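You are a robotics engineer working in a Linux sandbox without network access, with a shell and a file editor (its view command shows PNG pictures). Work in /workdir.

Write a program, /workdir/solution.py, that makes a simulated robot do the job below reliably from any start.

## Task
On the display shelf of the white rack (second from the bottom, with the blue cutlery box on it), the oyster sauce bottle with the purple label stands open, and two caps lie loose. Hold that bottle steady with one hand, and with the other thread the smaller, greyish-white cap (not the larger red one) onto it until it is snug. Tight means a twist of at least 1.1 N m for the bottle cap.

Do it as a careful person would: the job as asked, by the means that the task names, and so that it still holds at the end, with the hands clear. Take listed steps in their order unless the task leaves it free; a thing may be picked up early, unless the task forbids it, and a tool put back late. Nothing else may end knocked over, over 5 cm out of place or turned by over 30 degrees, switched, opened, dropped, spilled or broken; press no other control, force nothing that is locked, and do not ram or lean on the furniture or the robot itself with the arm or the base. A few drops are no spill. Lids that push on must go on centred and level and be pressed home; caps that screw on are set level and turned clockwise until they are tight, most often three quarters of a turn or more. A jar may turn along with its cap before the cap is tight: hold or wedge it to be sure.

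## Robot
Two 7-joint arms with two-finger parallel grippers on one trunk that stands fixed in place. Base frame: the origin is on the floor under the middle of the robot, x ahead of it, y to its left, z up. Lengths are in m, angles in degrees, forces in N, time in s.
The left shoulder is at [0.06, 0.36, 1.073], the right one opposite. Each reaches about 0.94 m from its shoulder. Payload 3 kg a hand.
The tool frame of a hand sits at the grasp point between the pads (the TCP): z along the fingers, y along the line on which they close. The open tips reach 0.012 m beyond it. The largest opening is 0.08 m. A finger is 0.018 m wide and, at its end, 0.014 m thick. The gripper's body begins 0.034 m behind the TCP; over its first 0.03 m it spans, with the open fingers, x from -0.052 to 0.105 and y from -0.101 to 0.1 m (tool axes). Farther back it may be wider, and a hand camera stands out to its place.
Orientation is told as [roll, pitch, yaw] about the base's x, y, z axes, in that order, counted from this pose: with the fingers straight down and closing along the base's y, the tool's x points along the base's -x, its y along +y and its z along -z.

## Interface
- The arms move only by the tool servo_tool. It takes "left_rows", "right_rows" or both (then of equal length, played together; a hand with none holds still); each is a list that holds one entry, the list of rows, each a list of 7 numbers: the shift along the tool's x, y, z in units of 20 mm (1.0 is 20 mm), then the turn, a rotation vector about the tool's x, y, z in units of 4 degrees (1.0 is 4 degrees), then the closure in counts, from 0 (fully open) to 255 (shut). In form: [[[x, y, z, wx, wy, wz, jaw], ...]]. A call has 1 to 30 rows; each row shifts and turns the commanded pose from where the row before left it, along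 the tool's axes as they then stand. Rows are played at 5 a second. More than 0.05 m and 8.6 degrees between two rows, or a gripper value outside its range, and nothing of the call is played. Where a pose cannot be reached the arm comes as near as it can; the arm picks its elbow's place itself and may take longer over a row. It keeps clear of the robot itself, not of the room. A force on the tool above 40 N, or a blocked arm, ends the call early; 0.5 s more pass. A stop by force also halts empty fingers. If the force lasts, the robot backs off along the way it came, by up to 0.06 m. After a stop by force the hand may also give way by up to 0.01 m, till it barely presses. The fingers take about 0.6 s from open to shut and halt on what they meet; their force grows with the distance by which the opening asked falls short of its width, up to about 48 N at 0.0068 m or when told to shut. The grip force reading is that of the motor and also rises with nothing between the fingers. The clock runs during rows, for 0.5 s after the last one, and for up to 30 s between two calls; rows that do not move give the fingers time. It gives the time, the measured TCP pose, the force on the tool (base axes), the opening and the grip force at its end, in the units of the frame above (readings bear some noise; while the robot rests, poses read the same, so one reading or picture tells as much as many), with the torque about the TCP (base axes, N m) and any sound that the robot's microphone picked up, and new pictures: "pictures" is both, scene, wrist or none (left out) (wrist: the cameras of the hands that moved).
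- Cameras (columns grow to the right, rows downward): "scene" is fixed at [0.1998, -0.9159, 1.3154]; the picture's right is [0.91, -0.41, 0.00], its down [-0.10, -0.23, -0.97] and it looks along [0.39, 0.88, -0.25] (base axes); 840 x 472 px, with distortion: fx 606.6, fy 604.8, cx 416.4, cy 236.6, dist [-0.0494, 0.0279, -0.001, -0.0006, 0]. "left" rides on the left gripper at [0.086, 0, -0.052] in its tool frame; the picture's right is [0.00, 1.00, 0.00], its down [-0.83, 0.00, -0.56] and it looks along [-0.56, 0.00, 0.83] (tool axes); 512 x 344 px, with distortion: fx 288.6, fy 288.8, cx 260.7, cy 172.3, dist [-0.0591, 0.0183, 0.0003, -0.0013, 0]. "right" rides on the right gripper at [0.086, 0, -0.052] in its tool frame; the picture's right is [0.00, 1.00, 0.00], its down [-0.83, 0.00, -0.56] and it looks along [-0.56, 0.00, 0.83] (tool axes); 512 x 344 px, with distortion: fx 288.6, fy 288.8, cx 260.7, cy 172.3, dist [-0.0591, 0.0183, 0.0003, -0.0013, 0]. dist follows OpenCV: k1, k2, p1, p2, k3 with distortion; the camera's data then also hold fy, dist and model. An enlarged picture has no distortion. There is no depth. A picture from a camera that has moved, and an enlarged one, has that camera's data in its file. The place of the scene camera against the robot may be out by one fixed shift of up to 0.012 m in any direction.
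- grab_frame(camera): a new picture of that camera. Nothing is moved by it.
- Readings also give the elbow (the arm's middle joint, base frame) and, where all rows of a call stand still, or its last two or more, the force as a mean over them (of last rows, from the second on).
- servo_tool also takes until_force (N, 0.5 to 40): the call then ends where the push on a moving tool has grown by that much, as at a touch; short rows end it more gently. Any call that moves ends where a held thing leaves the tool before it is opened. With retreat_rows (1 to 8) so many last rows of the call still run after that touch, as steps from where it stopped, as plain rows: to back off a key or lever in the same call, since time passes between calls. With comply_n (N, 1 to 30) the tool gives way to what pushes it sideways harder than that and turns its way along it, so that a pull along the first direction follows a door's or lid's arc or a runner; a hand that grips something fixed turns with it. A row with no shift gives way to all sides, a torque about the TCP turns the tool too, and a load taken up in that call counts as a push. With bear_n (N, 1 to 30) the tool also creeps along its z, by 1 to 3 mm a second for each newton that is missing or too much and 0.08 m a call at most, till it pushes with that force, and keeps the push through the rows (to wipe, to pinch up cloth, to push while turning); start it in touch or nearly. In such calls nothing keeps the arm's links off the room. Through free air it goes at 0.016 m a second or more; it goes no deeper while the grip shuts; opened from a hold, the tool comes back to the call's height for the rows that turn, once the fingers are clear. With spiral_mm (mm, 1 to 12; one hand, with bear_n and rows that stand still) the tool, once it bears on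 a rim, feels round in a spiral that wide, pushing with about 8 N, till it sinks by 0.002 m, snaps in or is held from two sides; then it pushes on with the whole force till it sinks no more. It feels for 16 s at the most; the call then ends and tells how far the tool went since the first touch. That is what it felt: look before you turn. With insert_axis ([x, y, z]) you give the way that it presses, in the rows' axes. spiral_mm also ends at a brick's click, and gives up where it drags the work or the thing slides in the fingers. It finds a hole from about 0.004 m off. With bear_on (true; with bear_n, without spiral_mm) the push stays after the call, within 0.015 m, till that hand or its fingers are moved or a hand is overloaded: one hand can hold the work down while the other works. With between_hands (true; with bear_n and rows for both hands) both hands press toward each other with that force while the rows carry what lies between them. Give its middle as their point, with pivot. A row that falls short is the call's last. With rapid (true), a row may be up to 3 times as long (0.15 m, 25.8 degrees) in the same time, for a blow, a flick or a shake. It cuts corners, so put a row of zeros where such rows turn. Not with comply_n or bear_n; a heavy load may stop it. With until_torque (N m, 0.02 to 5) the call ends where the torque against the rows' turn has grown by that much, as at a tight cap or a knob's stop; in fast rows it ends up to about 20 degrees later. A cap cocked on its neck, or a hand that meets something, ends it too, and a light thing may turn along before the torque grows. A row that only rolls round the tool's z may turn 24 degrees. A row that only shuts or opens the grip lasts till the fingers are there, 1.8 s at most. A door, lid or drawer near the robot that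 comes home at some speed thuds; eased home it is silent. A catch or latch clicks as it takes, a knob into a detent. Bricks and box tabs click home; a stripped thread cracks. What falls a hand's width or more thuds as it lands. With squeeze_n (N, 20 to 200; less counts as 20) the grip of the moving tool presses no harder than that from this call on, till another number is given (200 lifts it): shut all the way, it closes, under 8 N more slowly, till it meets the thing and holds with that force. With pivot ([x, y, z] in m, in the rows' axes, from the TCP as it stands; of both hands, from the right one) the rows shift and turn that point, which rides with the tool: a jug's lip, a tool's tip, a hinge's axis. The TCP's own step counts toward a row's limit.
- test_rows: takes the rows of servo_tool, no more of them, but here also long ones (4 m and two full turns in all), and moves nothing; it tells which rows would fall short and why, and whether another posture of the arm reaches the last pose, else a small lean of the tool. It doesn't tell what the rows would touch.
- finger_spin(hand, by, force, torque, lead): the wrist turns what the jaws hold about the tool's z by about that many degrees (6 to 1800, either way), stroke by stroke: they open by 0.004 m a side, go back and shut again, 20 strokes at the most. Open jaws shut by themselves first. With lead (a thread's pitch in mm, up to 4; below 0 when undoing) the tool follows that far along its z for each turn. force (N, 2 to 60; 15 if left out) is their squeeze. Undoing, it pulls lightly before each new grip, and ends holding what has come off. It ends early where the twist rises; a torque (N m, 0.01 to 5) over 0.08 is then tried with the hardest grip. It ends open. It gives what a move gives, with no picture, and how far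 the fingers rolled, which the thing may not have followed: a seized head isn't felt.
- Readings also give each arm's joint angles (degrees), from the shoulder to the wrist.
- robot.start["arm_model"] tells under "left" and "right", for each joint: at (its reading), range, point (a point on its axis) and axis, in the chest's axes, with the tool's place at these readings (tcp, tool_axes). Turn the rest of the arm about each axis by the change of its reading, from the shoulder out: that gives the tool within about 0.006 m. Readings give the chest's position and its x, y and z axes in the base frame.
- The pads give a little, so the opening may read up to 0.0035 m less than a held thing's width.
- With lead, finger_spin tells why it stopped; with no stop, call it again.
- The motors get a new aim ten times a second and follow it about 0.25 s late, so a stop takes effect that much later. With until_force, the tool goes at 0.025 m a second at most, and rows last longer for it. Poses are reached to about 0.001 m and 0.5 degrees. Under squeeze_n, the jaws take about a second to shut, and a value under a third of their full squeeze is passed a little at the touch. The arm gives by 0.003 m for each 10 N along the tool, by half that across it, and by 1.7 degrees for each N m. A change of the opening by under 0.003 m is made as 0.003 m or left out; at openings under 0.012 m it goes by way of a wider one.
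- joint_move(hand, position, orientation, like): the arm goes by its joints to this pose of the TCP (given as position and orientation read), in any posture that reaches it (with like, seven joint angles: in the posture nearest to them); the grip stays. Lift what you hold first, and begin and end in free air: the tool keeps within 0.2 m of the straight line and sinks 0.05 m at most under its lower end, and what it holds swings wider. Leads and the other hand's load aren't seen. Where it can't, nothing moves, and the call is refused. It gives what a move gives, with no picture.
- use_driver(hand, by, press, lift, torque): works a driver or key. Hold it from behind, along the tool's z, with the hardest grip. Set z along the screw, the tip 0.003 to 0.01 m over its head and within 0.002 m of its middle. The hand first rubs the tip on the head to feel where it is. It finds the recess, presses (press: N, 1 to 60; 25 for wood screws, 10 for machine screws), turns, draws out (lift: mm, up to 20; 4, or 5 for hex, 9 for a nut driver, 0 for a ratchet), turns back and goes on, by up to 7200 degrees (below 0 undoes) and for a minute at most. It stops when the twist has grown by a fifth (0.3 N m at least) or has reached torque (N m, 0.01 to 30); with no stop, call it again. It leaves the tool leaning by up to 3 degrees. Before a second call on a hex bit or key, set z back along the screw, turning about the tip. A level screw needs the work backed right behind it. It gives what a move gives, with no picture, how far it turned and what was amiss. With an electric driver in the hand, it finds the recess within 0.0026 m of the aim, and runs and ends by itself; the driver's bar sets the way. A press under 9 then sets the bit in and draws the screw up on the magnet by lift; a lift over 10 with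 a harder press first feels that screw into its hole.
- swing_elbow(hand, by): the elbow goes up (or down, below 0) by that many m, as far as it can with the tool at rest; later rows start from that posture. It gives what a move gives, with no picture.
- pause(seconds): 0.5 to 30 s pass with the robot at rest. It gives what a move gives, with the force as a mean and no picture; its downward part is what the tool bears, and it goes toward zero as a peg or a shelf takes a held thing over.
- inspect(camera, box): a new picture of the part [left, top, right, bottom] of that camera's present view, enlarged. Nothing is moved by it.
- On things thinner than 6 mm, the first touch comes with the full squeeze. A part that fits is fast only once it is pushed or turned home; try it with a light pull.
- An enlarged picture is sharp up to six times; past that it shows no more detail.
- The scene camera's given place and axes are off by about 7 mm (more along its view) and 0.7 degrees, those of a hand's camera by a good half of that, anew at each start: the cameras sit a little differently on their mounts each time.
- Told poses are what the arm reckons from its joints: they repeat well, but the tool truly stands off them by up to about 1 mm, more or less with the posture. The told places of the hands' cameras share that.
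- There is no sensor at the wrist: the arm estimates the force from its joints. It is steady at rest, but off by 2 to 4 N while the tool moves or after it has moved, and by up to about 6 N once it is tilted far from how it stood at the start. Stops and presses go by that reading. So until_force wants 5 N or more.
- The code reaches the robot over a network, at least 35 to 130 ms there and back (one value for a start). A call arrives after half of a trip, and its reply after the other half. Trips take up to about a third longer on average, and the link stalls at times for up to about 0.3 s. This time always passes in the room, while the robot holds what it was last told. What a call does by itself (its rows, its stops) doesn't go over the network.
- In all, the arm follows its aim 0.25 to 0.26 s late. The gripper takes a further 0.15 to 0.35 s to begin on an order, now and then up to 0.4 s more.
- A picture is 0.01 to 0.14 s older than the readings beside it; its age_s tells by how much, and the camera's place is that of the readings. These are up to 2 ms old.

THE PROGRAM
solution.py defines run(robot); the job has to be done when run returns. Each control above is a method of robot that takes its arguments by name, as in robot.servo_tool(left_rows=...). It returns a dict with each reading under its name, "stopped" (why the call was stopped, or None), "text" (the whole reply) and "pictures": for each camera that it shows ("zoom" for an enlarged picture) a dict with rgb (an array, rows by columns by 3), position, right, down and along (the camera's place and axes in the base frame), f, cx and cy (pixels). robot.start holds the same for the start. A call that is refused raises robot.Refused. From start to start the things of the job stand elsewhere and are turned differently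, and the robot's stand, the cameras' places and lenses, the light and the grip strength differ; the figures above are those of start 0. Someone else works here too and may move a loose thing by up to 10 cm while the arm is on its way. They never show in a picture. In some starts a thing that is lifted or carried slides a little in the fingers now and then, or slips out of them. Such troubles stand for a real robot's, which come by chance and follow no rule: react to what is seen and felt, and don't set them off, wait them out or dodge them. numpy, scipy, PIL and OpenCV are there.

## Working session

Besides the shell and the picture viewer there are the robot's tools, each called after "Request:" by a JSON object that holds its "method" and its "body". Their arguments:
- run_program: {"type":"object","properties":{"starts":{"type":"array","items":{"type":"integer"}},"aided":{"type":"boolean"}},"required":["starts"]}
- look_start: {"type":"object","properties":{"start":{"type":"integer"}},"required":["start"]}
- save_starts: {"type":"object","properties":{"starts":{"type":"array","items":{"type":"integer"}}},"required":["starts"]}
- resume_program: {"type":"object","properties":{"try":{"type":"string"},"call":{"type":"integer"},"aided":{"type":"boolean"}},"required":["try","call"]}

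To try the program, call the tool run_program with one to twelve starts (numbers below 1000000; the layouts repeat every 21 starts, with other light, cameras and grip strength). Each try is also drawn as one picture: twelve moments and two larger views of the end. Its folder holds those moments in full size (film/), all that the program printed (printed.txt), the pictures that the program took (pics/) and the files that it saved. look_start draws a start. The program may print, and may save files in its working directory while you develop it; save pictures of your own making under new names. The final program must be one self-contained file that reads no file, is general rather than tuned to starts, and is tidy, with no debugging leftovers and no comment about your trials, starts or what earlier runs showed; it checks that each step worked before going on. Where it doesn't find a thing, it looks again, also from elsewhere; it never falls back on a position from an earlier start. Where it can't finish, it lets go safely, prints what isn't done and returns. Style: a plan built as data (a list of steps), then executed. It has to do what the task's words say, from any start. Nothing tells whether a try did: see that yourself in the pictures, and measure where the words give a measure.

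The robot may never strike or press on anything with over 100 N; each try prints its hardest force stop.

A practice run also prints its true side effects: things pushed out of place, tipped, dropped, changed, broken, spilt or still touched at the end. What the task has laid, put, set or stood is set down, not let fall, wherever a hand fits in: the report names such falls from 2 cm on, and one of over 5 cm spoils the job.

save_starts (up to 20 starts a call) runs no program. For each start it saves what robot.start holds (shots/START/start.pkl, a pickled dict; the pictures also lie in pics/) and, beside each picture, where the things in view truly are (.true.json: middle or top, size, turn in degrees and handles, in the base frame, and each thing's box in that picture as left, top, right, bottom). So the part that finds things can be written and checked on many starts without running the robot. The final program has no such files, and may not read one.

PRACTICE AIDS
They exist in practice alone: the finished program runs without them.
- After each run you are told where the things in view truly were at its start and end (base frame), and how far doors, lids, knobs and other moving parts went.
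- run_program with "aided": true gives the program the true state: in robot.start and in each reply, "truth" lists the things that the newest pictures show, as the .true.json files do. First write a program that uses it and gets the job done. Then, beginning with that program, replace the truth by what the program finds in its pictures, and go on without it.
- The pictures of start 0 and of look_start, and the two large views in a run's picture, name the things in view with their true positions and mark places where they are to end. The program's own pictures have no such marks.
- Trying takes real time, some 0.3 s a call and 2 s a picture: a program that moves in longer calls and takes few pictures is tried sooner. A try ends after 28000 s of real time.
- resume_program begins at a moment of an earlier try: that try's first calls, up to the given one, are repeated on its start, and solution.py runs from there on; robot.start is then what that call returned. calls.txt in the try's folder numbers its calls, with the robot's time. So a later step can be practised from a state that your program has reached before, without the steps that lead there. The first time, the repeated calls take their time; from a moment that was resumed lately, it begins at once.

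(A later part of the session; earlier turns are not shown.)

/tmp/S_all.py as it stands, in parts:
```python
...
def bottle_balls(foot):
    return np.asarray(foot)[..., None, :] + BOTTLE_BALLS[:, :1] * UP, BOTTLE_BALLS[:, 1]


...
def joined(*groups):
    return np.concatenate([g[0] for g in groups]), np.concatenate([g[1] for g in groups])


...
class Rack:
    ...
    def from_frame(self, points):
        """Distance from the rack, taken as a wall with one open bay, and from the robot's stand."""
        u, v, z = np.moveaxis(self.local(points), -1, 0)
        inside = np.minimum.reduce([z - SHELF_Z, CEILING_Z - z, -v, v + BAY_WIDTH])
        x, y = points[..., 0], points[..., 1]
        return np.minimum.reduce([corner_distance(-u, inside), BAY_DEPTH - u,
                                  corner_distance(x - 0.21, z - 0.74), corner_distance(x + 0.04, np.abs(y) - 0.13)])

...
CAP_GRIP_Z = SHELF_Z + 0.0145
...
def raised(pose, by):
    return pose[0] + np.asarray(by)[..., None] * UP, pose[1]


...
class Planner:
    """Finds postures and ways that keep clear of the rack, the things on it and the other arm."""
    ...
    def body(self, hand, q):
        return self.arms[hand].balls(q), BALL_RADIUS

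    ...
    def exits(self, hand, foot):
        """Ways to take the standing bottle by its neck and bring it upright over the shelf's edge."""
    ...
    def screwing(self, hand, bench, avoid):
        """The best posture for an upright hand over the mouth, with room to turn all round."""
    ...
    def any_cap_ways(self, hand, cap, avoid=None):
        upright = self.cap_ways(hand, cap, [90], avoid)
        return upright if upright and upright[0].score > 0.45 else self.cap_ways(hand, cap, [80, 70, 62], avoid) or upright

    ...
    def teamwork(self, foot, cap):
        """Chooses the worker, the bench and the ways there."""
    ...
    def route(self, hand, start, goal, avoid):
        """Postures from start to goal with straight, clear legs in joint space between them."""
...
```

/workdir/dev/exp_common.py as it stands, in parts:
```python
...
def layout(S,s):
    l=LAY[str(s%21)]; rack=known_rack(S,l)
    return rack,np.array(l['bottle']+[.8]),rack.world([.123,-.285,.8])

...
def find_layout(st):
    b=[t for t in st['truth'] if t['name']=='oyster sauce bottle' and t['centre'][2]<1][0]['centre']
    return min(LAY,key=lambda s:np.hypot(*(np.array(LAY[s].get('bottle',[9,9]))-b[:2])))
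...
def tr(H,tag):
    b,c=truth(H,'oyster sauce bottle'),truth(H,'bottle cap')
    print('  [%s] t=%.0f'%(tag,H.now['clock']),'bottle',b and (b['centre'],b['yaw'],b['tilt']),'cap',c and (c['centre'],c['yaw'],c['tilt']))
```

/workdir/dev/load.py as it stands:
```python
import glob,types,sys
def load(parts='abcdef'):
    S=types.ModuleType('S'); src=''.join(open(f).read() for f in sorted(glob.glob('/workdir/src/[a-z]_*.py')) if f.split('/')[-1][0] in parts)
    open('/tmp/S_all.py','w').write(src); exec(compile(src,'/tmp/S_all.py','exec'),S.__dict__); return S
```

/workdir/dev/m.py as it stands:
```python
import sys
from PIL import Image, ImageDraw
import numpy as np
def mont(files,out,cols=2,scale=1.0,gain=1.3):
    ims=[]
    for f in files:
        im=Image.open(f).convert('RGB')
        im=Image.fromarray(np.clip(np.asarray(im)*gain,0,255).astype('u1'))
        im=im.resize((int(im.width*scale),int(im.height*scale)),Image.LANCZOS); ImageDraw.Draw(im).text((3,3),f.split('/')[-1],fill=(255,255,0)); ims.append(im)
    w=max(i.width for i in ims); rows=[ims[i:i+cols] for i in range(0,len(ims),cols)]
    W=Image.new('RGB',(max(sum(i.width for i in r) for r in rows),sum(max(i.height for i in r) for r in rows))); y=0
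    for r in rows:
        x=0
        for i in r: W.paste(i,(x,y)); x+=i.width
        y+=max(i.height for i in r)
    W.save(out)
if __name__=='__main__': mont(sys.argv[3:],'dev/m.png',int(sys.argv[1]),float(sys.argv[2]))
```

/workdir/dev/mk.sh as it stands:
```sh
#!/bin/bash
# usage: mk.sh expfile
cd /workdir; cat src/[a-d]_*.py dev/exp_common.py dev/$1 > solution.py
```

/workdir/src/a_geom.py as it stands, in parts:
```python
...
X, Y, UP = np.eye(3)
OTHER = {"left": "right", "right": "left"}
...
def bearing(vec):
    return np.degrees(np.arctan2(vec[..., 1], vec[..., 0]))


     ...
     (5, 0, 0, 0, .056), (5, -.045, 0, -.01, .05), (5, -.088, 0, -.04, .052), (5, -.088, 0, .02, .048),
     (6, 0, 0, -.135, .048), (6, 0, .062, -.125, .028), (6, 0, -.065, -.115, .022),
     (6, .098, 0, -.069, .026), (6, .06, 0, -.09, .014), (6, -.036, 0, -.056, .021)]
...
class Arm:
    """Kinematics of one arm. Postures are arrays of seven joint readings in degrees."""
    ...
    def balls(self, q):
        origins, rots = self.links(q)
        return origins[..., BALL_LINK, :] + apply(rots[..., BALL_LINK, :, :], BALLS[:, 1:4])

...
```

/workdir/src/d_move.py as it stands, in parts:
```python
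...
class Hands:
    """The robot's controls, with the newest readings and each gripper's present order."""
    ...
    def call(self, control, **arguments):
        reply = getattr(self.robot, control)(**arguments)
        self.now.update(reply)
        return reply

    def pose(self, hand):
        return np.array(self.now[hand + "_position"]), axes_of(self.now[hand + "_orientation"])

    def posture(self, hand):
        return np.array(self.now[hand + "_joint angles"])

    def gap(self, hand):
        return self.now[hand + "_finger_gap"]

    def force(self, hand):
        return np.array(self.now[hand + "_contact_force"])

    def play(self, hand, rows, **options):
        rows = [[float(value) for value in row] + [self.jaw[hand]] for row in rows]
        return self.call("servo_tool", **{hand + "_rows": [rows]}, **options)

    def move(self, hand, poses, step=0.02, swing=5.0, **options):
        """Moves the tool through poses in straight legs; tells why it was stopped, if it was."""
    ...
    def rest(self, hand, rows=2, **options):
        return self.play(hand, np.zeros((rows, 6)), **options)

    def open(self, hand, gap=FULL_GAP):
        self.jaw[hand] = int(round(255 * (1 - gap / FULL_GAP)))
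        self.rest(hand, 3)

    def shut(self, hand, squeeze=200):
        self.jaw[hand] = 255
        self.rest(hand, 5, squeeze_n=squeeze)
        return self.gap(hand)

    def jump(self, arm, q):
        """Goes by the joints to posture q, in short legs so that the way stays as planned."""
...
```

View /workdir/dev/m.png

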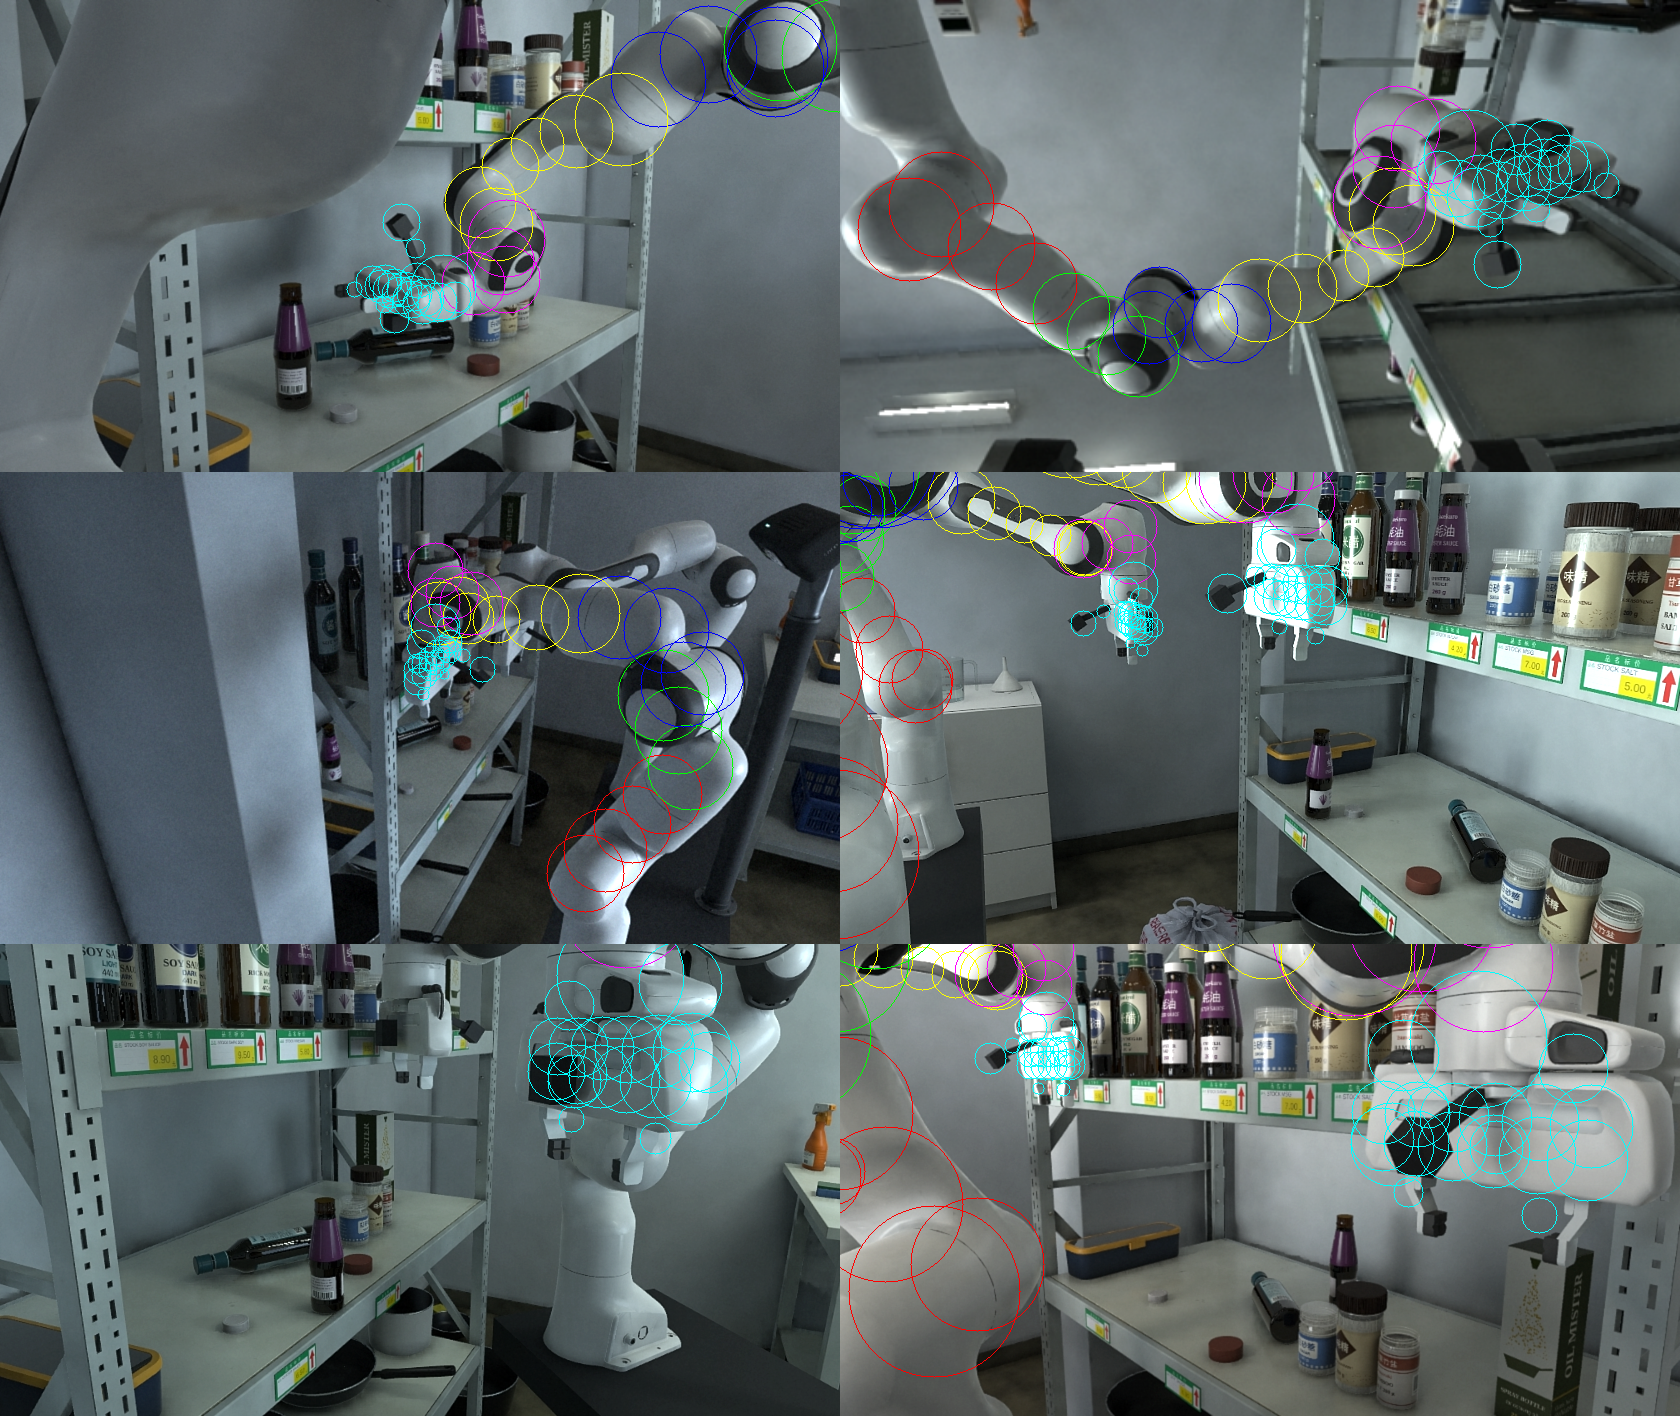

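```bash
cd /workdir && sed -i 's/(6, 0, .062, -.125, .028), (6, 0, -.065, -.115, .022)/(6, 0, -.066, -.125, .028), (6, 0, .065, -.115, .022)/' src/a_geom.py && cat dev/tplan.py && cat > /tmp/t1.py <<'E'
import sys; sys.path.insert(0,'dev')
from load import load; import known, pickle, numpy as np
np.set_printoptions(suppress=True,linewidth=200,precision=4)
S=load('ab'); st=pickle.load(open('shots/5/start.pkl','rb'))
arms={h:S.Arm(h,st) for h in S.OTHER}
rack,foot,cap=known.layout(S,5)
q=np.array([5.0, 36.4, 7.6, 101.9, 113.9, 65.2, 36.0])
c=arms['right'].balls(q)
print(np.c_[S.BALL_LINK,c,S.BALL_RADIUS,rack.from_frame(c)-S.BALL_RADIUS][10:18])
E
python3 /tmp/t1.py
```

```text
import time,sys,pickle,numpy as np
from load import load; from known import *
S=load('ab')
for s in (map(int,sys.argv[1:]) if len(sys.argv)>1 else range(21)):
    st=pickle.load(open(f'../shots/{s}/start.pkl','rb'))
    arms={h:S.Arm(h,st) for h in S.OTHER}; rack,foot,cap=layout(S,s); P=S.Planner(arms,rack)
    t=time.time(); T=P.teamwork(foot,cap); dt=time.time()-t
    if T is None: print(s,'NONE %.1fs'%dt,[(h,len(P.neck_grips(h,foot).q),len(P.any_cap_ways(h,cap))) for h in arms]); continue
    print(s,'%.1fs %s %.2f'%(dt,T.worker[0],T.score),T.bench.round(2),'carry %.2f yaw %.0f>%.0f dip %d lift %.2f'%(T.carry.score,T.carry.yaw,T.carry.end_yaw,T.carry.dip,T.carry.lift),T.carry.trail[0].round().astype(int),'hold %.2f %.0f'%(T.hold.score,T.hold.yaw),'screw %.2f cap %.2f dip %d'%(T.screw.score,T.cap.score,T.cap.dip))
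[[ 3.      0.437  -0.3008  1.2595  0.06    0.15  ]
 [ 4.      0.4783 -0.2889  1.2121  0.06    0.1087]
 [ 4.      0.5407 -0.2921  1.1981  0.05    0.0563]
 [ 4.      0.5993 -0.2937  1.1812  0.038   0.0099]
 [ 4.      0.6391 -0.2875  1.1499  0.042  -0.0051]
 [ 4.      0.6804 -0.2729  1.0951  0.054   0.0369]
 [ 4.      0.6427 -0.2573  1.0663  0.054   0.0658]
 [ 5.      0.6201 -0.2479  1.0489  0.056   0.0837]]
```

```bash
cd /workdir/dev && cat > tplan.py <<'E'
import time,sys,pickle,numpy as np
from load import load; from known import *
S=load('ab')
for s in (map(int,sys.argv[1:]) if len(sys.argv)>1 else range(21)):
    st=pickle.load(open(f'../shots/{s}/start.pkl','rb'))
    arms={h:S.Arm(h,st) for h in S.OTHER}; rack,foot,cap=layout(S,s); P=S.Planner(arms,rack)
    t=time.time(); T=P.teamwork(foot,cap); dt=time.time()-t
    if T is None: print(s,'NONE %.1fs'%dt,[(h,len(P.exits(h,foot)),len(P.any_cap_ways(h,cap))) for h in arms],flush=True); continue
    print(s,'%.1fs %s %.2f'%(dt,T.worker[0],T.score),T.bench.round(2),'carry %.2f yaw %.0f>%.0f dip %d legs %d'%(T.carry.score,S.bearing(T.carry.poses[0][1][:,2]),T.carry.yaw,T.carry.dip,len(T.carry.poses)),T.carry.trail[0].round().astype(int),'hold %.2f %.0f'%(T.hold.score,T.hold.yaw),'screw %.2f cap %.2f dip %d'%(T.screw.score,T.cap.score,T.cap.dip),flush=True)
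E
export OMP_NUM_THREADS=1; (python3 tplan.py 0 1 2 3 4 5 6 7 8 9 > /tmp/a.txt &  python3 tplan.py 10 11 12 13 14 15 16 17 18 19 20 > /tmp/b.txt; wait); cat /tmp/a.txt /tmp/b.txt
```

```text
0 1.0s l 0.69 [ 0.55 -0.1   0.84] carry 1.15 yaw -34>-73 dip 30 legs 5 [ 28  40  -3  85 118   9  59] hold 1.15 68 screw 0.98 cap 0.69 dip 62
1 2.7s r 0.83 [0.4  0.1  0.84] carry 1.11 yaw 46>84 dip 20 legs 7 [ -19   85   70   71 -118    4 -139] hold 1.13 -97 screw 0.94 cap 0.83 dip 90
2 1.1s r 0.58 [0.55 0.   0.84] carry 0.59 yaw 15>46 dip 40 legs 5 [  51  -39  -95  145 -144  -11 -103] hold 1.15 -66 screw 0.97 cap 0.58 dip 90
3 1.1s r 0.83 [0.5  0.   0.84] carry 1.13 yaw 33>69 dip 0 legs 6 [ -6  70  49  56 139  19  -7] hold 1.15 -79 screw 0.88 cap 0.83 dip 90
4 1.6s l 0.83 [ 0.45 -0.1   0.84] carry 1.15 yaw -75>-100 dip 0 legs 5 [ 24  47  12  85 120  52  35] hold 1.15 84 screw 0.93 cap 0.83 dip 90
5 1.7s r 0.83 [0.45 0.1  0.84] carry 1.14 yaw 39>80 dip 0 legs 6 [-23  79  73  69 126  12 -19] hold 1.15 -84 screw 0.92 cap 0.83 dip 90
6 1.4s r 0.75 [0.3  0.2  0.84] carry 0.75 yaw 8>77 dip 30 legs 5 [ -35   30   81  137 -123   55  -55] hold 0.75 -94 screw 0.96 cap 0.82 dip 90
7 0.8s r 0.83 [0.5  0.   0.84] carry 1.14 yaw 41>69 dip 0 legs 5 [-15  47  42  96 143  38  -1] hold 1.15 -79 screw 0.88 cap 0.83 dip 90
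8 1.4s l 0.76 [ 0.45 -0.1   0.84] carry 0.76 yaw -20>-100 dip 20 legs 7 [ 39  83 -60  42 130  18 107] hold 1.15 84 screw 0.93 cap 0.83 dip 90
9 4.5s r 0.54 [0.55 0.1  0.84] carry 0.54 yaw -12>113 dip 20 legs 8 [ 42  88 -82  85 153  32 107] hold 1.15 -68 screw 0.98 cap 0.83 dip 90
10 2.6s r 0.73 [0.35 0.1  0.84] carry 0.73 yaw 34>68 dip 30 legs 7 [ -20   86   78   74 -123   27 -133] hold 0.96 -92 screw 0.83 cap 0.82 dip 90
11 2.4s r 0.73 [0.5  0.   0.84] carry 0.96 yaw 41>69 dip 0 legs 6 [ 15  67  27  49 141  22  11] hold 1.15 -79 screw 0.88 cap 0.73 dip 70
12 3.5s r 0.83 [0.35 0.1  0.84] carry 0.87 yaw 56>108 dip 10 legs 7 [-14  88  76  84 -10 -14 107] hold 0.96 -92 screw 0.83 cap 0.83 dip 90
13 1.0s r 0.69 [ 0.6  -0.1   0.84] carry 0.78 yaw 13>36 dip 30 legs 5 [-103   84   81  133 -127   24 -139] hold 1.15 -80 screw 0.98 cap 0.69 dip 90
14 2.6s r 0.52 [0.3  0.2  0.84] carry 0.52 yaw 4>77 dip 30 legs 10 [ -42   91   88   99 -146   57 -109] hold 0.75 -94 screw 0.96 cap 0.82 dip 90
15 2.7s r 0.58 [0.3  0.2  0.84] carry 0.58 yaw 40>77 dip 30 legs 7 [ -38   84   77   91 -114   20 -145] hold 0.74 -94 screw 0.83 cap 0.67 dip 90
16 2.9s r 0.82 [0.4  0.   0.84] carry 1.12 yaw 43>77 dip 20 legs 7 [ -25   82   69   75 -128    4 -127] hold 1.15 -87 screw 0.98 cap 0.82 dip 90
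17 1.2s r 0.83 [0.4  0.1  0.84] carry 1.15 yaw -8>64 dip 40 legs 5 [ -39   19   73  134 -102   44  -61] hold 1.13 -97 screw 0.94 cap 0.83 dip 90
18 2.7s r 0.48 [0.35 0.1  0.84] carry 0.48 yaw 55>108 dip 10 legs 10 [-28  86  78  79  12   5  83] hold 0.96 -92 screw 0.83 cap 0.53 dip 62
19 1.9s r 0.69 [0.4  0.   0.84] carry 0.69 yaw 63>117 dip 10 legs 9 [-18  90  78  46   3  35  89] hold 1.15 -87 screw 0.98 cap 0.82 dip 90
20 1.1s r 0.73 [0.5  0.   0.84] carry 1.15 yaw 74>109 dip 20 legs 5 [-38  74  74 104   4  11  95] hold 1.15 -79 screw 0.88 cap 0.73 dip 70
```

```bash
cd /workdir && dev/mk.sh exp1.py
```

```text
(no output)
```

Request:
{"method": "run_program", "body": {"starts": [5], "aided": true}}

```text
start 5: the program ran to its end; ended at 53 s after 32 calls; force stops 0; side effects: oyster was pushed out of place; oyster is still touched; picture: runs/008_start5/film.png
truly, at the start (base frame, m): oyster sauce bottle middle [0.859, -0.056, 0.89], turned 44.0 degrees; magnetic price tag middle [0.647, -0.254, 1.215], turned -90.0 degrees; magnetic price tag middle [0.647, 0.15, 1.215], turned -90.0 degrees; magnetic price tag middle [0.647, -0.086, 1.215], turned -90.0 degrees; magnetic price tag middle [0.647, 0.032, 1.215], turned -90.0 degrees; magnetic price tag middle [0.647, -0.44, 1.215], turned -90.0 degrees; oyster sauce bottle middle [0.736, -0.208, 1.326], turned -100.0 degrees; oyster sauce bottle middle [0.733, -0.321, 1.326], turned -89.0 degrees; sugar jar middle [0.738, -0.441, 1.283], turned -88.0 degrees; rice vinegar bottle middle [0.734, -0.09, 1.357], turned -77.0 degrees; light soy sauce bottle middle [0.735, 0.146, 1.357], turned -77.0 degrees; dark soy sauce bottle middle [0.738, 0.034, 1.357], turned -89.0 degrees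; magnetic price tag middle [0.647, -0.558, 1.215], turned -90.0 degrees; sugar jar middle [0.848, -0.438, 1.283], turned -90.0 degrees; rice vinegar bottle middle [0.842, -0.09, 1.357], turned -87.0 degrees; jar lid middle [0.848, -0.438, 1.324], turned -90.0 degrees
truly, at the end (base frame, m): oyster sauce bottle middle [0.45, 0.101, 0.929], turned 85.0 degrees; bottle cap middle [0.736, -0.053, 0.807], turned -115.0 degrees; bottle cap middle [0.939, -0.186, 0.831], turned 150.0 degrees; display cutlery box lid middle [0.836, 0.175, 0.868], turned to -0.0 degrees (shut 0.0, open 110.0); cutlery box middle [0.836, 0.176, 0.831], turned -86.0 degrees; light soy sauce bottle middle [0.883, -0.284, 0.831], turned 150.0 degrees; jar lid middle [0.72, -0.35, 0.81], turned -90.0 degrees; magnetic price tag middle [0.647, -0.332, 0.762], turned -90.0 degrees; magnetic price tag middle [0.647, 0.15, 1.215], turned -90.0 degrees; magnetic price tag middle [0.647, 0.032, 1.215], turned -90.0 degrees; magnetic price tag middle [0.647, -0.086, 1.215], turned -90.0 degrees; sugar jar middle [0.8, -0.476, 0.847], turned -92.0 degrees; jar lid middle [0.8, -0.476, 0.888], turned -92.0 degrees; magnetic price tag middle [0.647, -0.254, 1.215], turned -90.0 degrees
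truly, parts that move: display cutlery box lid turns from 0 (shut) to 110 (open) degrees: -0 at the start, -0 to -0 on the way, -0 at the end
right 0.8309539311427366 [0.45 0.1  0.84] dip 0 cap dip 90
transit [0.4389 0.2024 0.8993] gap 0.08 grip 0.0 F [-3.   1.1 -1.4] T [-0.16, -0.11, -0.17] None qdev 3.2
transit [0.4494 0.0966 1.0104] gap 0.08 grip 0.0 F [ 2.3 -0.2 -3. ] T [-0.02, 0.1, 0.16] None qdev 4.2
pre [ 0.8223 -0.0849  0.9826] gap 0.08 grip 0.2 F [-2.2  0.  -1.4] T [-0.27, 0.0, -0.14] None 
  [pre] t=22 bottle ([0.859, -0.056, 0.89], 44.0, 0) cap ([0.77, -0.07, 0.807], -90.0, 0)
at [ 0.8567 -0.0581  0.9713] gap 0.08 grip 0.2 F [ 1.5  0.9 -0.4] T [-0.25, 0.21, -0.01] None qdev 3.8
  [at] t=24 bottle ([0.859, -0.056, 0.89], 44.0, 0) cap ([0.77, -0.07, 0.807], -90.0, 0)
shut [ 0.8567 -0.0581  0.9714] gap 0.0317 grip 45.0 F [ 1.4  0.8 -0.4] T [-0.31, 0.17, -0.03] None 
  [shut] t=27 bottle ([0.859, -0.056, 0.891], 44.0, 0) cap ([0.77, -0.07, 0.807], -90.0, 0)
lift [ 0.8563 -0.0581  0.9809] gap 0.0317 grip 44.9 F [ 1.  -0.7 -6.9] T [-0.15, 0.03, -0.06] None 
  [lift] t=28 bottle ([0.858, -0.056, 0.9], 45.0, 0) cap ([0.77, -0.07, 0.807], -90.0, 0)
bench [0.4498 0.0983 1.0097] gap 0.0317 grip 45.1 F [ 2.  -2.1 -5.1] T [-0.08, 0.04, 0.13] None qdev 4.3
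  [bench] t=34 bottle ([0.45, 0.101, 0.929], 85.0, 0) cap ([0.736, -0.053, 0.807], -115.0, 0)
  [bench] t=34 bottle ([0.45, 0.101, 0.929], 85.0, 0) cap ([0.736, -0.053, 0.807], -115.0, 0)
B at [0.4498 0.103  0.8998] gap 0.08 grip 0.1 F [-1.9  1.6 -0.4] T [-0.5, -0.04, -0.42] None qdev 4.5
B shut [0.4496 0.103  0.8998] gap 0.052 grip 45.0 F [-1.5  1.3 -1.3] T [-0.56, -0.04, -0.39] None 
A [0.4496 0.098  1.0101] gap 0.0317 grip 45.1 F [ 1.2 -2.5 -4.5] T [-0.12, 0.01, 0.09] None 
  [both] t=40 bottle ([0.45, 0.1, 0.929], 85.0, 1) cap ([0.736, -0.053, 0.807], -115.0, 0)
B alone [0.4497 0.1029 0.8992] gap 0.052 grip 45.0 F [-2.2  0.6 -1. ] T [-0.51, -0.08, -0.3] None 
  [released] t=43 bottle ([0.45, 0.1, 0.929], 85.0, 1) cap ([0.736, -0.053, 0.807], -115.0, 0)
transit [ 0.517  -0.0698  0.9295] gap 0.0798 grip 0.1 F [ 0.7  1.2 -1.5] T [-0.32, -0.02, 0.07] None qdev 2.1
  [over cap] t=53 bottle ([0.45, 0.101, 0.929], 85.0, 1) cap ([0.736, -0.053, 0.807], -115.0, 0)
CAP MOVED
```

```bash
cd /workdir && ls runs/008*/pics/*.png; python3 dev/m.py 3 1 $(ls runs/008*/pics/*.png | tail -n +6)
```

```text
runs/008_start5/pics/000_left.png
runs/008_start5/pics/000_right.png
runs/008_start5/pics/000_scene.png
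runs/008_start5/pics/001_scene.png
runs/008_start5/pics/002_zoom.png
runs/008_start5/pics/015_right.png
runs/008_start5/pics/017_right.png
runs/008_start5/pics/019_right.png
runs/008_start5/pics/022_right.png
runs/008_start5/pics/025_right.png
runs/008_start5/pics/026_left.png
runs/008_start5/pics/030_right.png
runs/008_start5/pics/033_right.png
runs/008_start5/pics/040_right.png
```

View /workdir/dev/m.png

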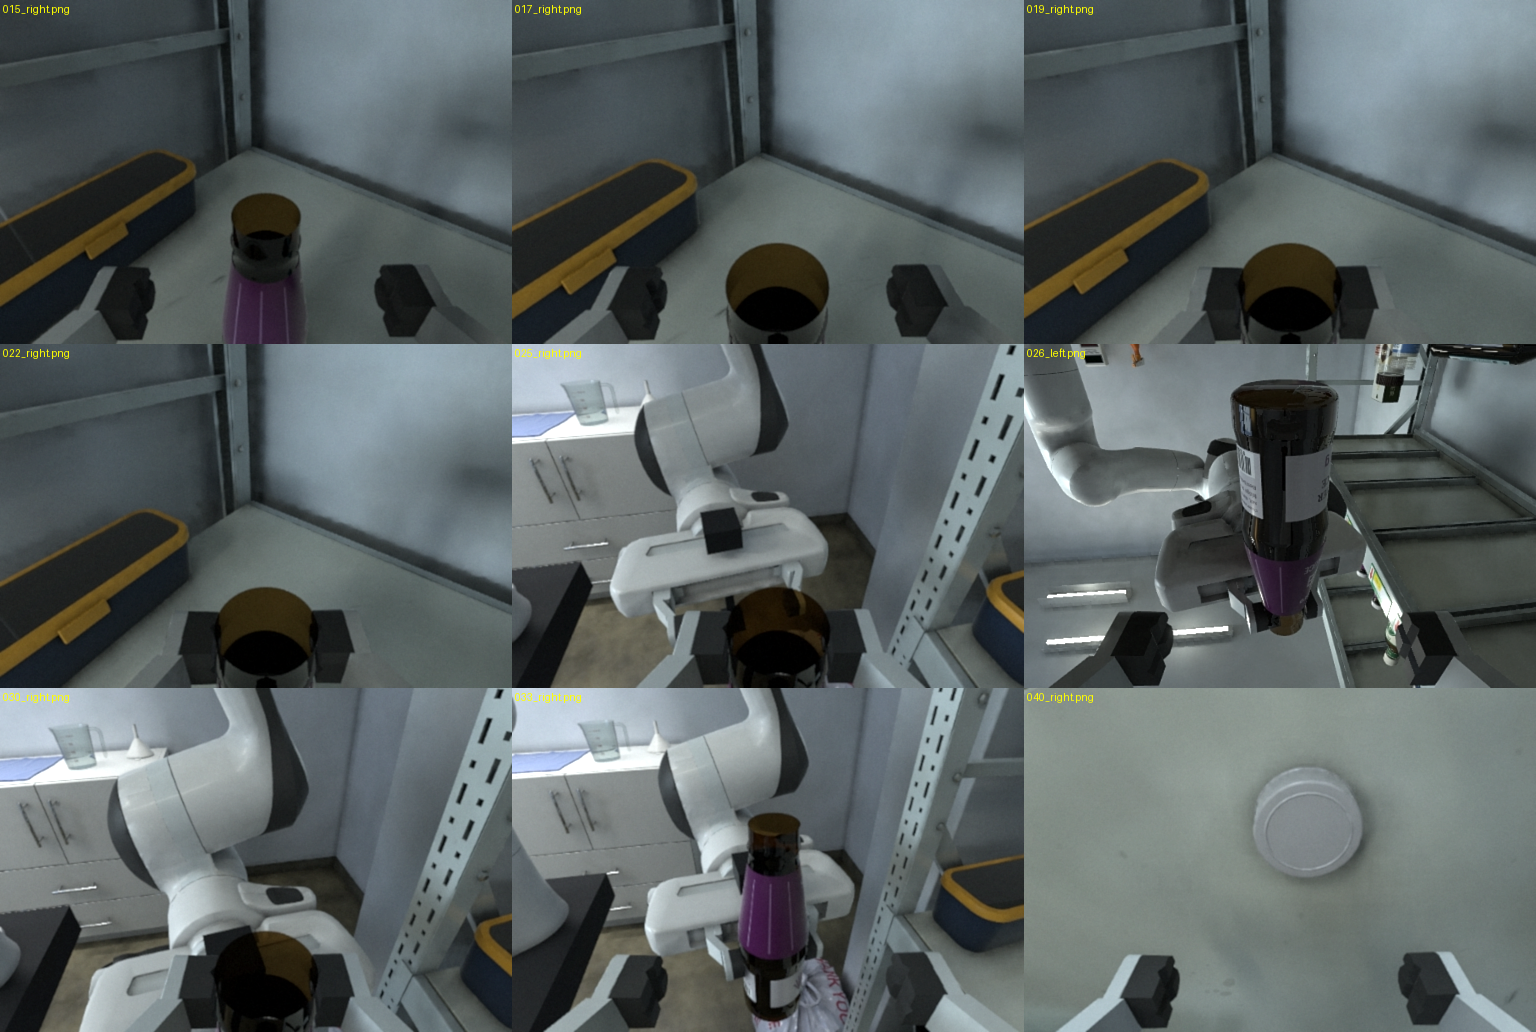

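```bash
cd /workdir && cat >> dev/exp_common.py <<'E'
class Dev:
    def __init__(s,robot,lay=None):
        s.robot=robot; s.H=Hands(robot); s.arms={h:Arm(h,robot.start) for h in OTHER}
        s.rack,s.foot,s.cap=layout(S,lay if lay is not None else int(find_layout(robot.start))); s.P=Planner(s.arms,s.rack)
        for h in OTHER:
            if s.H.gap(h)<.07 and s.H.now[h+'_grip_force']>5: s.H.jaw[h]=255
    def show(s,tag,h,q=None):
        H=s.H; print(tag,H.pose(h)[0],H.now[h+'_orientation'],'gap',H.gap(h),'grip',H.now[h+'_grip_force'],'F',H.force(h),'T',H.now[h+'_torque'],H.now['stopped'],'' if q is None else 'qdev %.1f'%np.abs(H.posture(h)-q).max())
    def transit(s,h,q,extra=None):
        H=s.H; avoid=s.P.body(OTHER[h],H.posture(OTHER[h]))
        if extra: avoid=joined(avoid,extra)
        for v in s.P.route(h,H.posture(h),q,avoid)[1:]:
            r=H.jump(s.arms[h],v)
            if r: print('STOP',r)
        s.show('transit',h,q)
    def pic(s,cam,tag):
        s.H.call('grab_frame',camera=cam); tr(s.H,tag)
    def zoom(s,cam,p,size):
        H=s.H; f=H.call('grab_frame',camera=cam)['pictures'][cam]; d=p-f['position']; z=d@f['along']
        u,v=f['cx']+f['f']*d@f['right']/z,f['cy']+f['f']*d@f['down']/z; r=size*f['f']/z; h,w=f['rgb'].shape[:2]
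        try: H.call('inspect',camera=cam,box=[int(max(0,u-r)),int(max(0,v-r)),int(min(w,u+r)),int(min(h,v+r))])
        except s.robot.Refused as e: print(e)
    def text(s):
        print('   >>',' | '.join(l for l in s.H.now['text'].split('\n') if not l.startswith(('left_','right_','chest','clock'))))
E
cat > dev/exp3.py <<'E'
def run(robot):
    D=Dev(robot,5); H=D.H; P=D.P; A,B='right','left'; bench=np.array([.45,.101,.839])
    cap=np.array([.736,-.053,.8]); holding=P.body(B,H.posture(B)); bb=bottle_balls(bench)
    p,r=H.pose(A); g=(cap*[1,1,0]+CAP_GRIP_Z*UP,r)
    H.move(A,[raised(g,.035)]); D.pic(A,'over'); H.move(A,[g],step=.01); H.shut(A,20); D.show('cap',A); D.pic(A,'cap shut')
    H.move(A,[raised(g,.035),(np.array([.517,-.06,.85]),r),(np.array([.517,-.06,.93]),r)]); D.pic(A,'out')
    screw=P.screwing(A,bench,holding)
    D.transit(A,screw.q,bb); D.pic(A,'hover'); D.zoom(A,bench+.19*UP,.05); D.zoom('scene',bench+.19*UP,.07); D.pic(B,'B')
    p,r=H.pose(A); H.move(A,[(p-.025*UP,r)],step=.01); D.pic(A,'hover2'); D.zoom('scene',bench+.19*UP,.07);D.show('hover2',A)
E
dev/mk.sh exp3.py
```

```text
(no output)
```

Request:
{"method": "resume_program", "body": {"try": "008_start5", "call": 32, "aided": true}}

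```text
start 5: the program ran to its end; ended at 71 s after 20 calls; force stops 0; side effects: oyster was pushed out of place; oyster is still touched; oyster/cap is still touched; picture: runs/009_start5/film.png
truly, at the start (base frame, m): oyster sauce bottle middle [0.859, -0.056, 0.89], turned 44.0 degrees; magnetic price tag middle [0.647, -0.254, 1.215], turned -90.0 degrees; magnetic price tag middle [0.647, 0.15, 1.215], turned -90.0 degrees; magnetic price tag middle [0.647, -0.086, 1.215], turned -90.0 degrees; magnetic price tag middle [0.647, 0.032, 1.215], turned -90.0 degrees; magnetic price tag middle [0.647, -0.44, 1.215], turned -90.0 degrees; oyster sauce bottle middle [0.736, -0.208, 1.326], turned -100.0 degrees; oyster sauce bottle middle [0.733, -0.321, 1.326], turned -89.0 degrees; sugar jar middle [0.738, -0.441, 1.283], turned -88.0 degrees; rice vinegar bottle middle [0.734, -0.09, 1.357], turned -77.0 degrees; light soy sauce bottle middle [0.735, 0.146, 1.357], turned -77.0 degrees; dark soy sauce bottle middle [0.738, 0.034, 1.357], turned -89.0 degrees; magnetic price tag middle [0.647, -0.558, 1.215], turned -90.0 degrees; sugar jar middle [0.848, -0.438, 1.283], turned -90.0 degrees; rice vinegar bottle middle [0.842, -0.09, 1.357], turned -87.0 degrees; jar lid middle [0.848, -0.438, 1.324], turned -90.0 degrees
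truly, at the end (base frame, m): oyster sauce bottle middle [0.449, 0.1, 0.929], turned 85.0 degrees; bottle cap middle [0.45, 0.1, 1.038], turned -7.0 degrees; magnetic price tag middle [0.647, 0.15, 1.215], turned -90.0 degrees; display cutlery box lid middle [0.836, 0.175, 0.868], turned to -0.0 degrees (shut 0.0, open 110.0); cutlery box middle [0.836, 0.176, 0.831], turned -86.0 degrees; light soy sauce bottle middle [0.735, 0.146, 1.357], turned -77.0 degrees; dark soy sauce bottle middle [0.738, 0.034, 1.357], turned -89.0 degrees
truly, parts that move: display cutlery box lid turns from 0 (shut) to 110 (open) degrees: -0 at the start, -0 to -0 on the way, -0 at the end
  [over] t=54 bottle ([0.449, 0.1, 0.929], 85.0, 1) cap ([0.736, -0.053, 0.807], -115.0, 0)
cap [ 0.7366 -0.053   0.8145] [0.0, -0.3, -18.1] gap 0.0375 grip 17.8 F [ 0.8 -0.2 -0.5] T [-0.22, 0.14, -0.08] None 
  [cap shut] t=60 bottle ([0.449, 0.1, 0.929], 85.0, 1) cap ([0.736, -0.052, 0.807], -115.0, 0)
  [out] t=64 bottle ([0.449, 0.1, 0.929], 85.0, 1) cap ([0.516, -0.06, 0.923], -115.0, 0)
transit [0.4494 0.1013 1.07  ] [-0.1, -0.1, 90.0] gap 0.0375 grip 17.9 F [ 2.1 -0.6 -0.8] T [-0.04, 0.41, -0.05] None qdev 1.0
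  [hover] t=69 bottle ([0.45, 0.101, 0.929], 85.0, 1) cap ([0.45, 0.101, 1.063], -7.0, 0)
  [B] t=69 bottle ([0.449, 0.101, 0.929], 85.0, 1) cap ([0.45, 0.1, 1.063], -7.0, 0)
  [hover2] t=70 bottle ([0.449, 0.101, 0.929], 85.0, 1) cap ([0.45, 0.1, 1.038], -7.0, 0)
hover2 [0.4501 0.1013 1.0454] [0.0, 0.0, 90.0] gap 0.0375 grip 17.4 F [2.1 0.6 0.3] T [-0.11, 0.4, -0.05] None
```

```bash
cd /workdir && ls runs/009*/pics/*.png; python3 dev/m.py 3 1 $(ls runs/009*/pics/*.png | tail -n 12); tail -5 runs/009*/calls.txt
```

```text
runs/009_start5/pics/042_right.png
runs/009_start5/pics/044_right.png
runs/009_start5/pics/048_right.png
runs/009_start5/pics/050_right.png
runs/009_start5/pics/055_right.png
runs/009_start5/pics/056_right.png
runs/009_start5/pics/057_zoom.png
runs/009_start5/pics/058_scene.png
runs/009_start5/pics/059_zoom.png
runs/009_start5/pics/060_left.png
runs/009_start5/pics/062_right.png
runs/009_start5/pics/063_scene.png
runs/009_start5/pics/064_zoom.png
48 69.2 s grab_frame
49 70.4 s servo_tool
50 70.5 s grab_frame
51 70.6 s grab_frame
52 70.7 s inspect
```

View /workdir/dev/m.png

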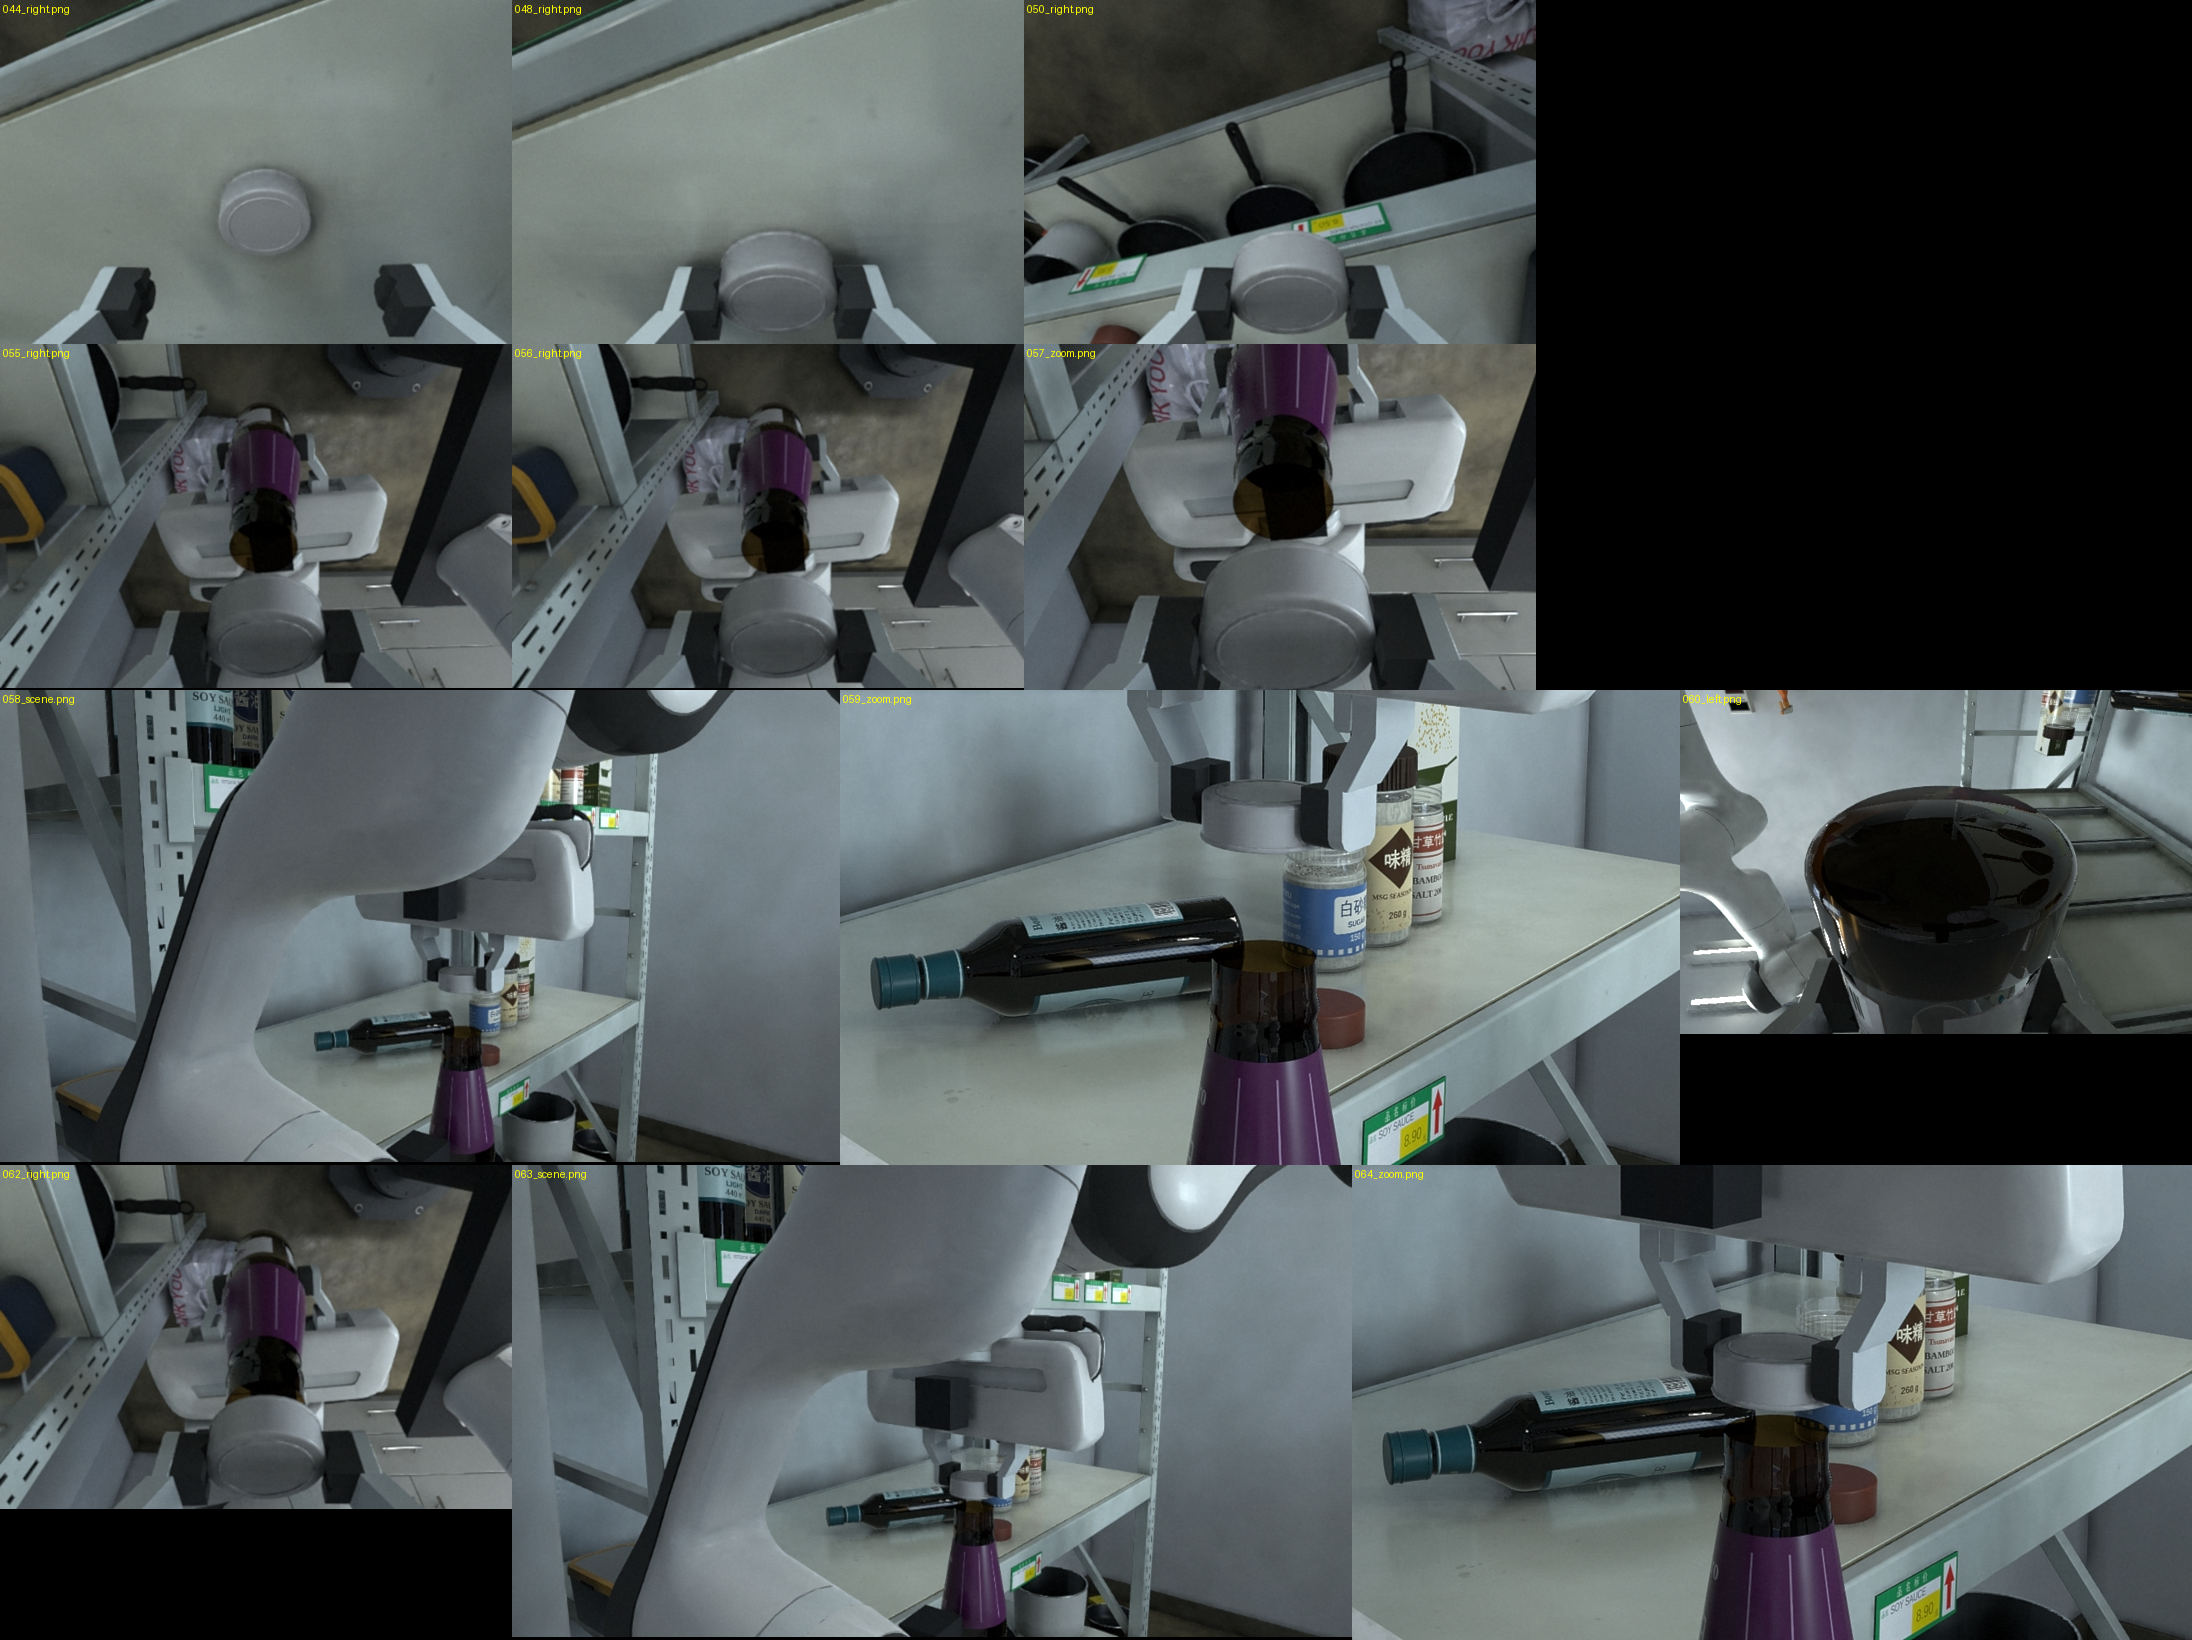

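```bash
cd /workdir && cat > dev/exp4.py <<'E'
def run(robot):
    D=Dev(robot,5); H=D.H; P=D.P; A,B='right','left'; bench=np.array([.45,.101,.839])
    def st(tag):
        D.show(tag,A); D.text(); D.show('   B',B); D.pic(A,tag)
    p,r=H.pose(A)
    H.move(A,[(p-.008*UP,r)],step=.004); st('near')
    H.move(A,[(p-.03*UP,r)],step=.002,until_force=6); st('touch')
    H.rest(A,3); st('rest')
    D.zoom('scene',bench+.19*UP,.05)
    H.rest(A,5,bear_n=6); st('bear')
    for k in range(4):
        H.play(A,[[0,0,0,0,0,-2.5]]*3 if k==0 else [[0,0,0,0,0,2.5]]*4,bear_n=6,until_torque=.3); st('turn%d'%k)
    H.call('finger_spin',hand=A,by=720,force=20,torque=1.3,lead=3); st('spin')
    D.zoom('scene',bench+.19*UP,.05)
E
dev/mk.sh exp4.py
```

```text
(no output)
```

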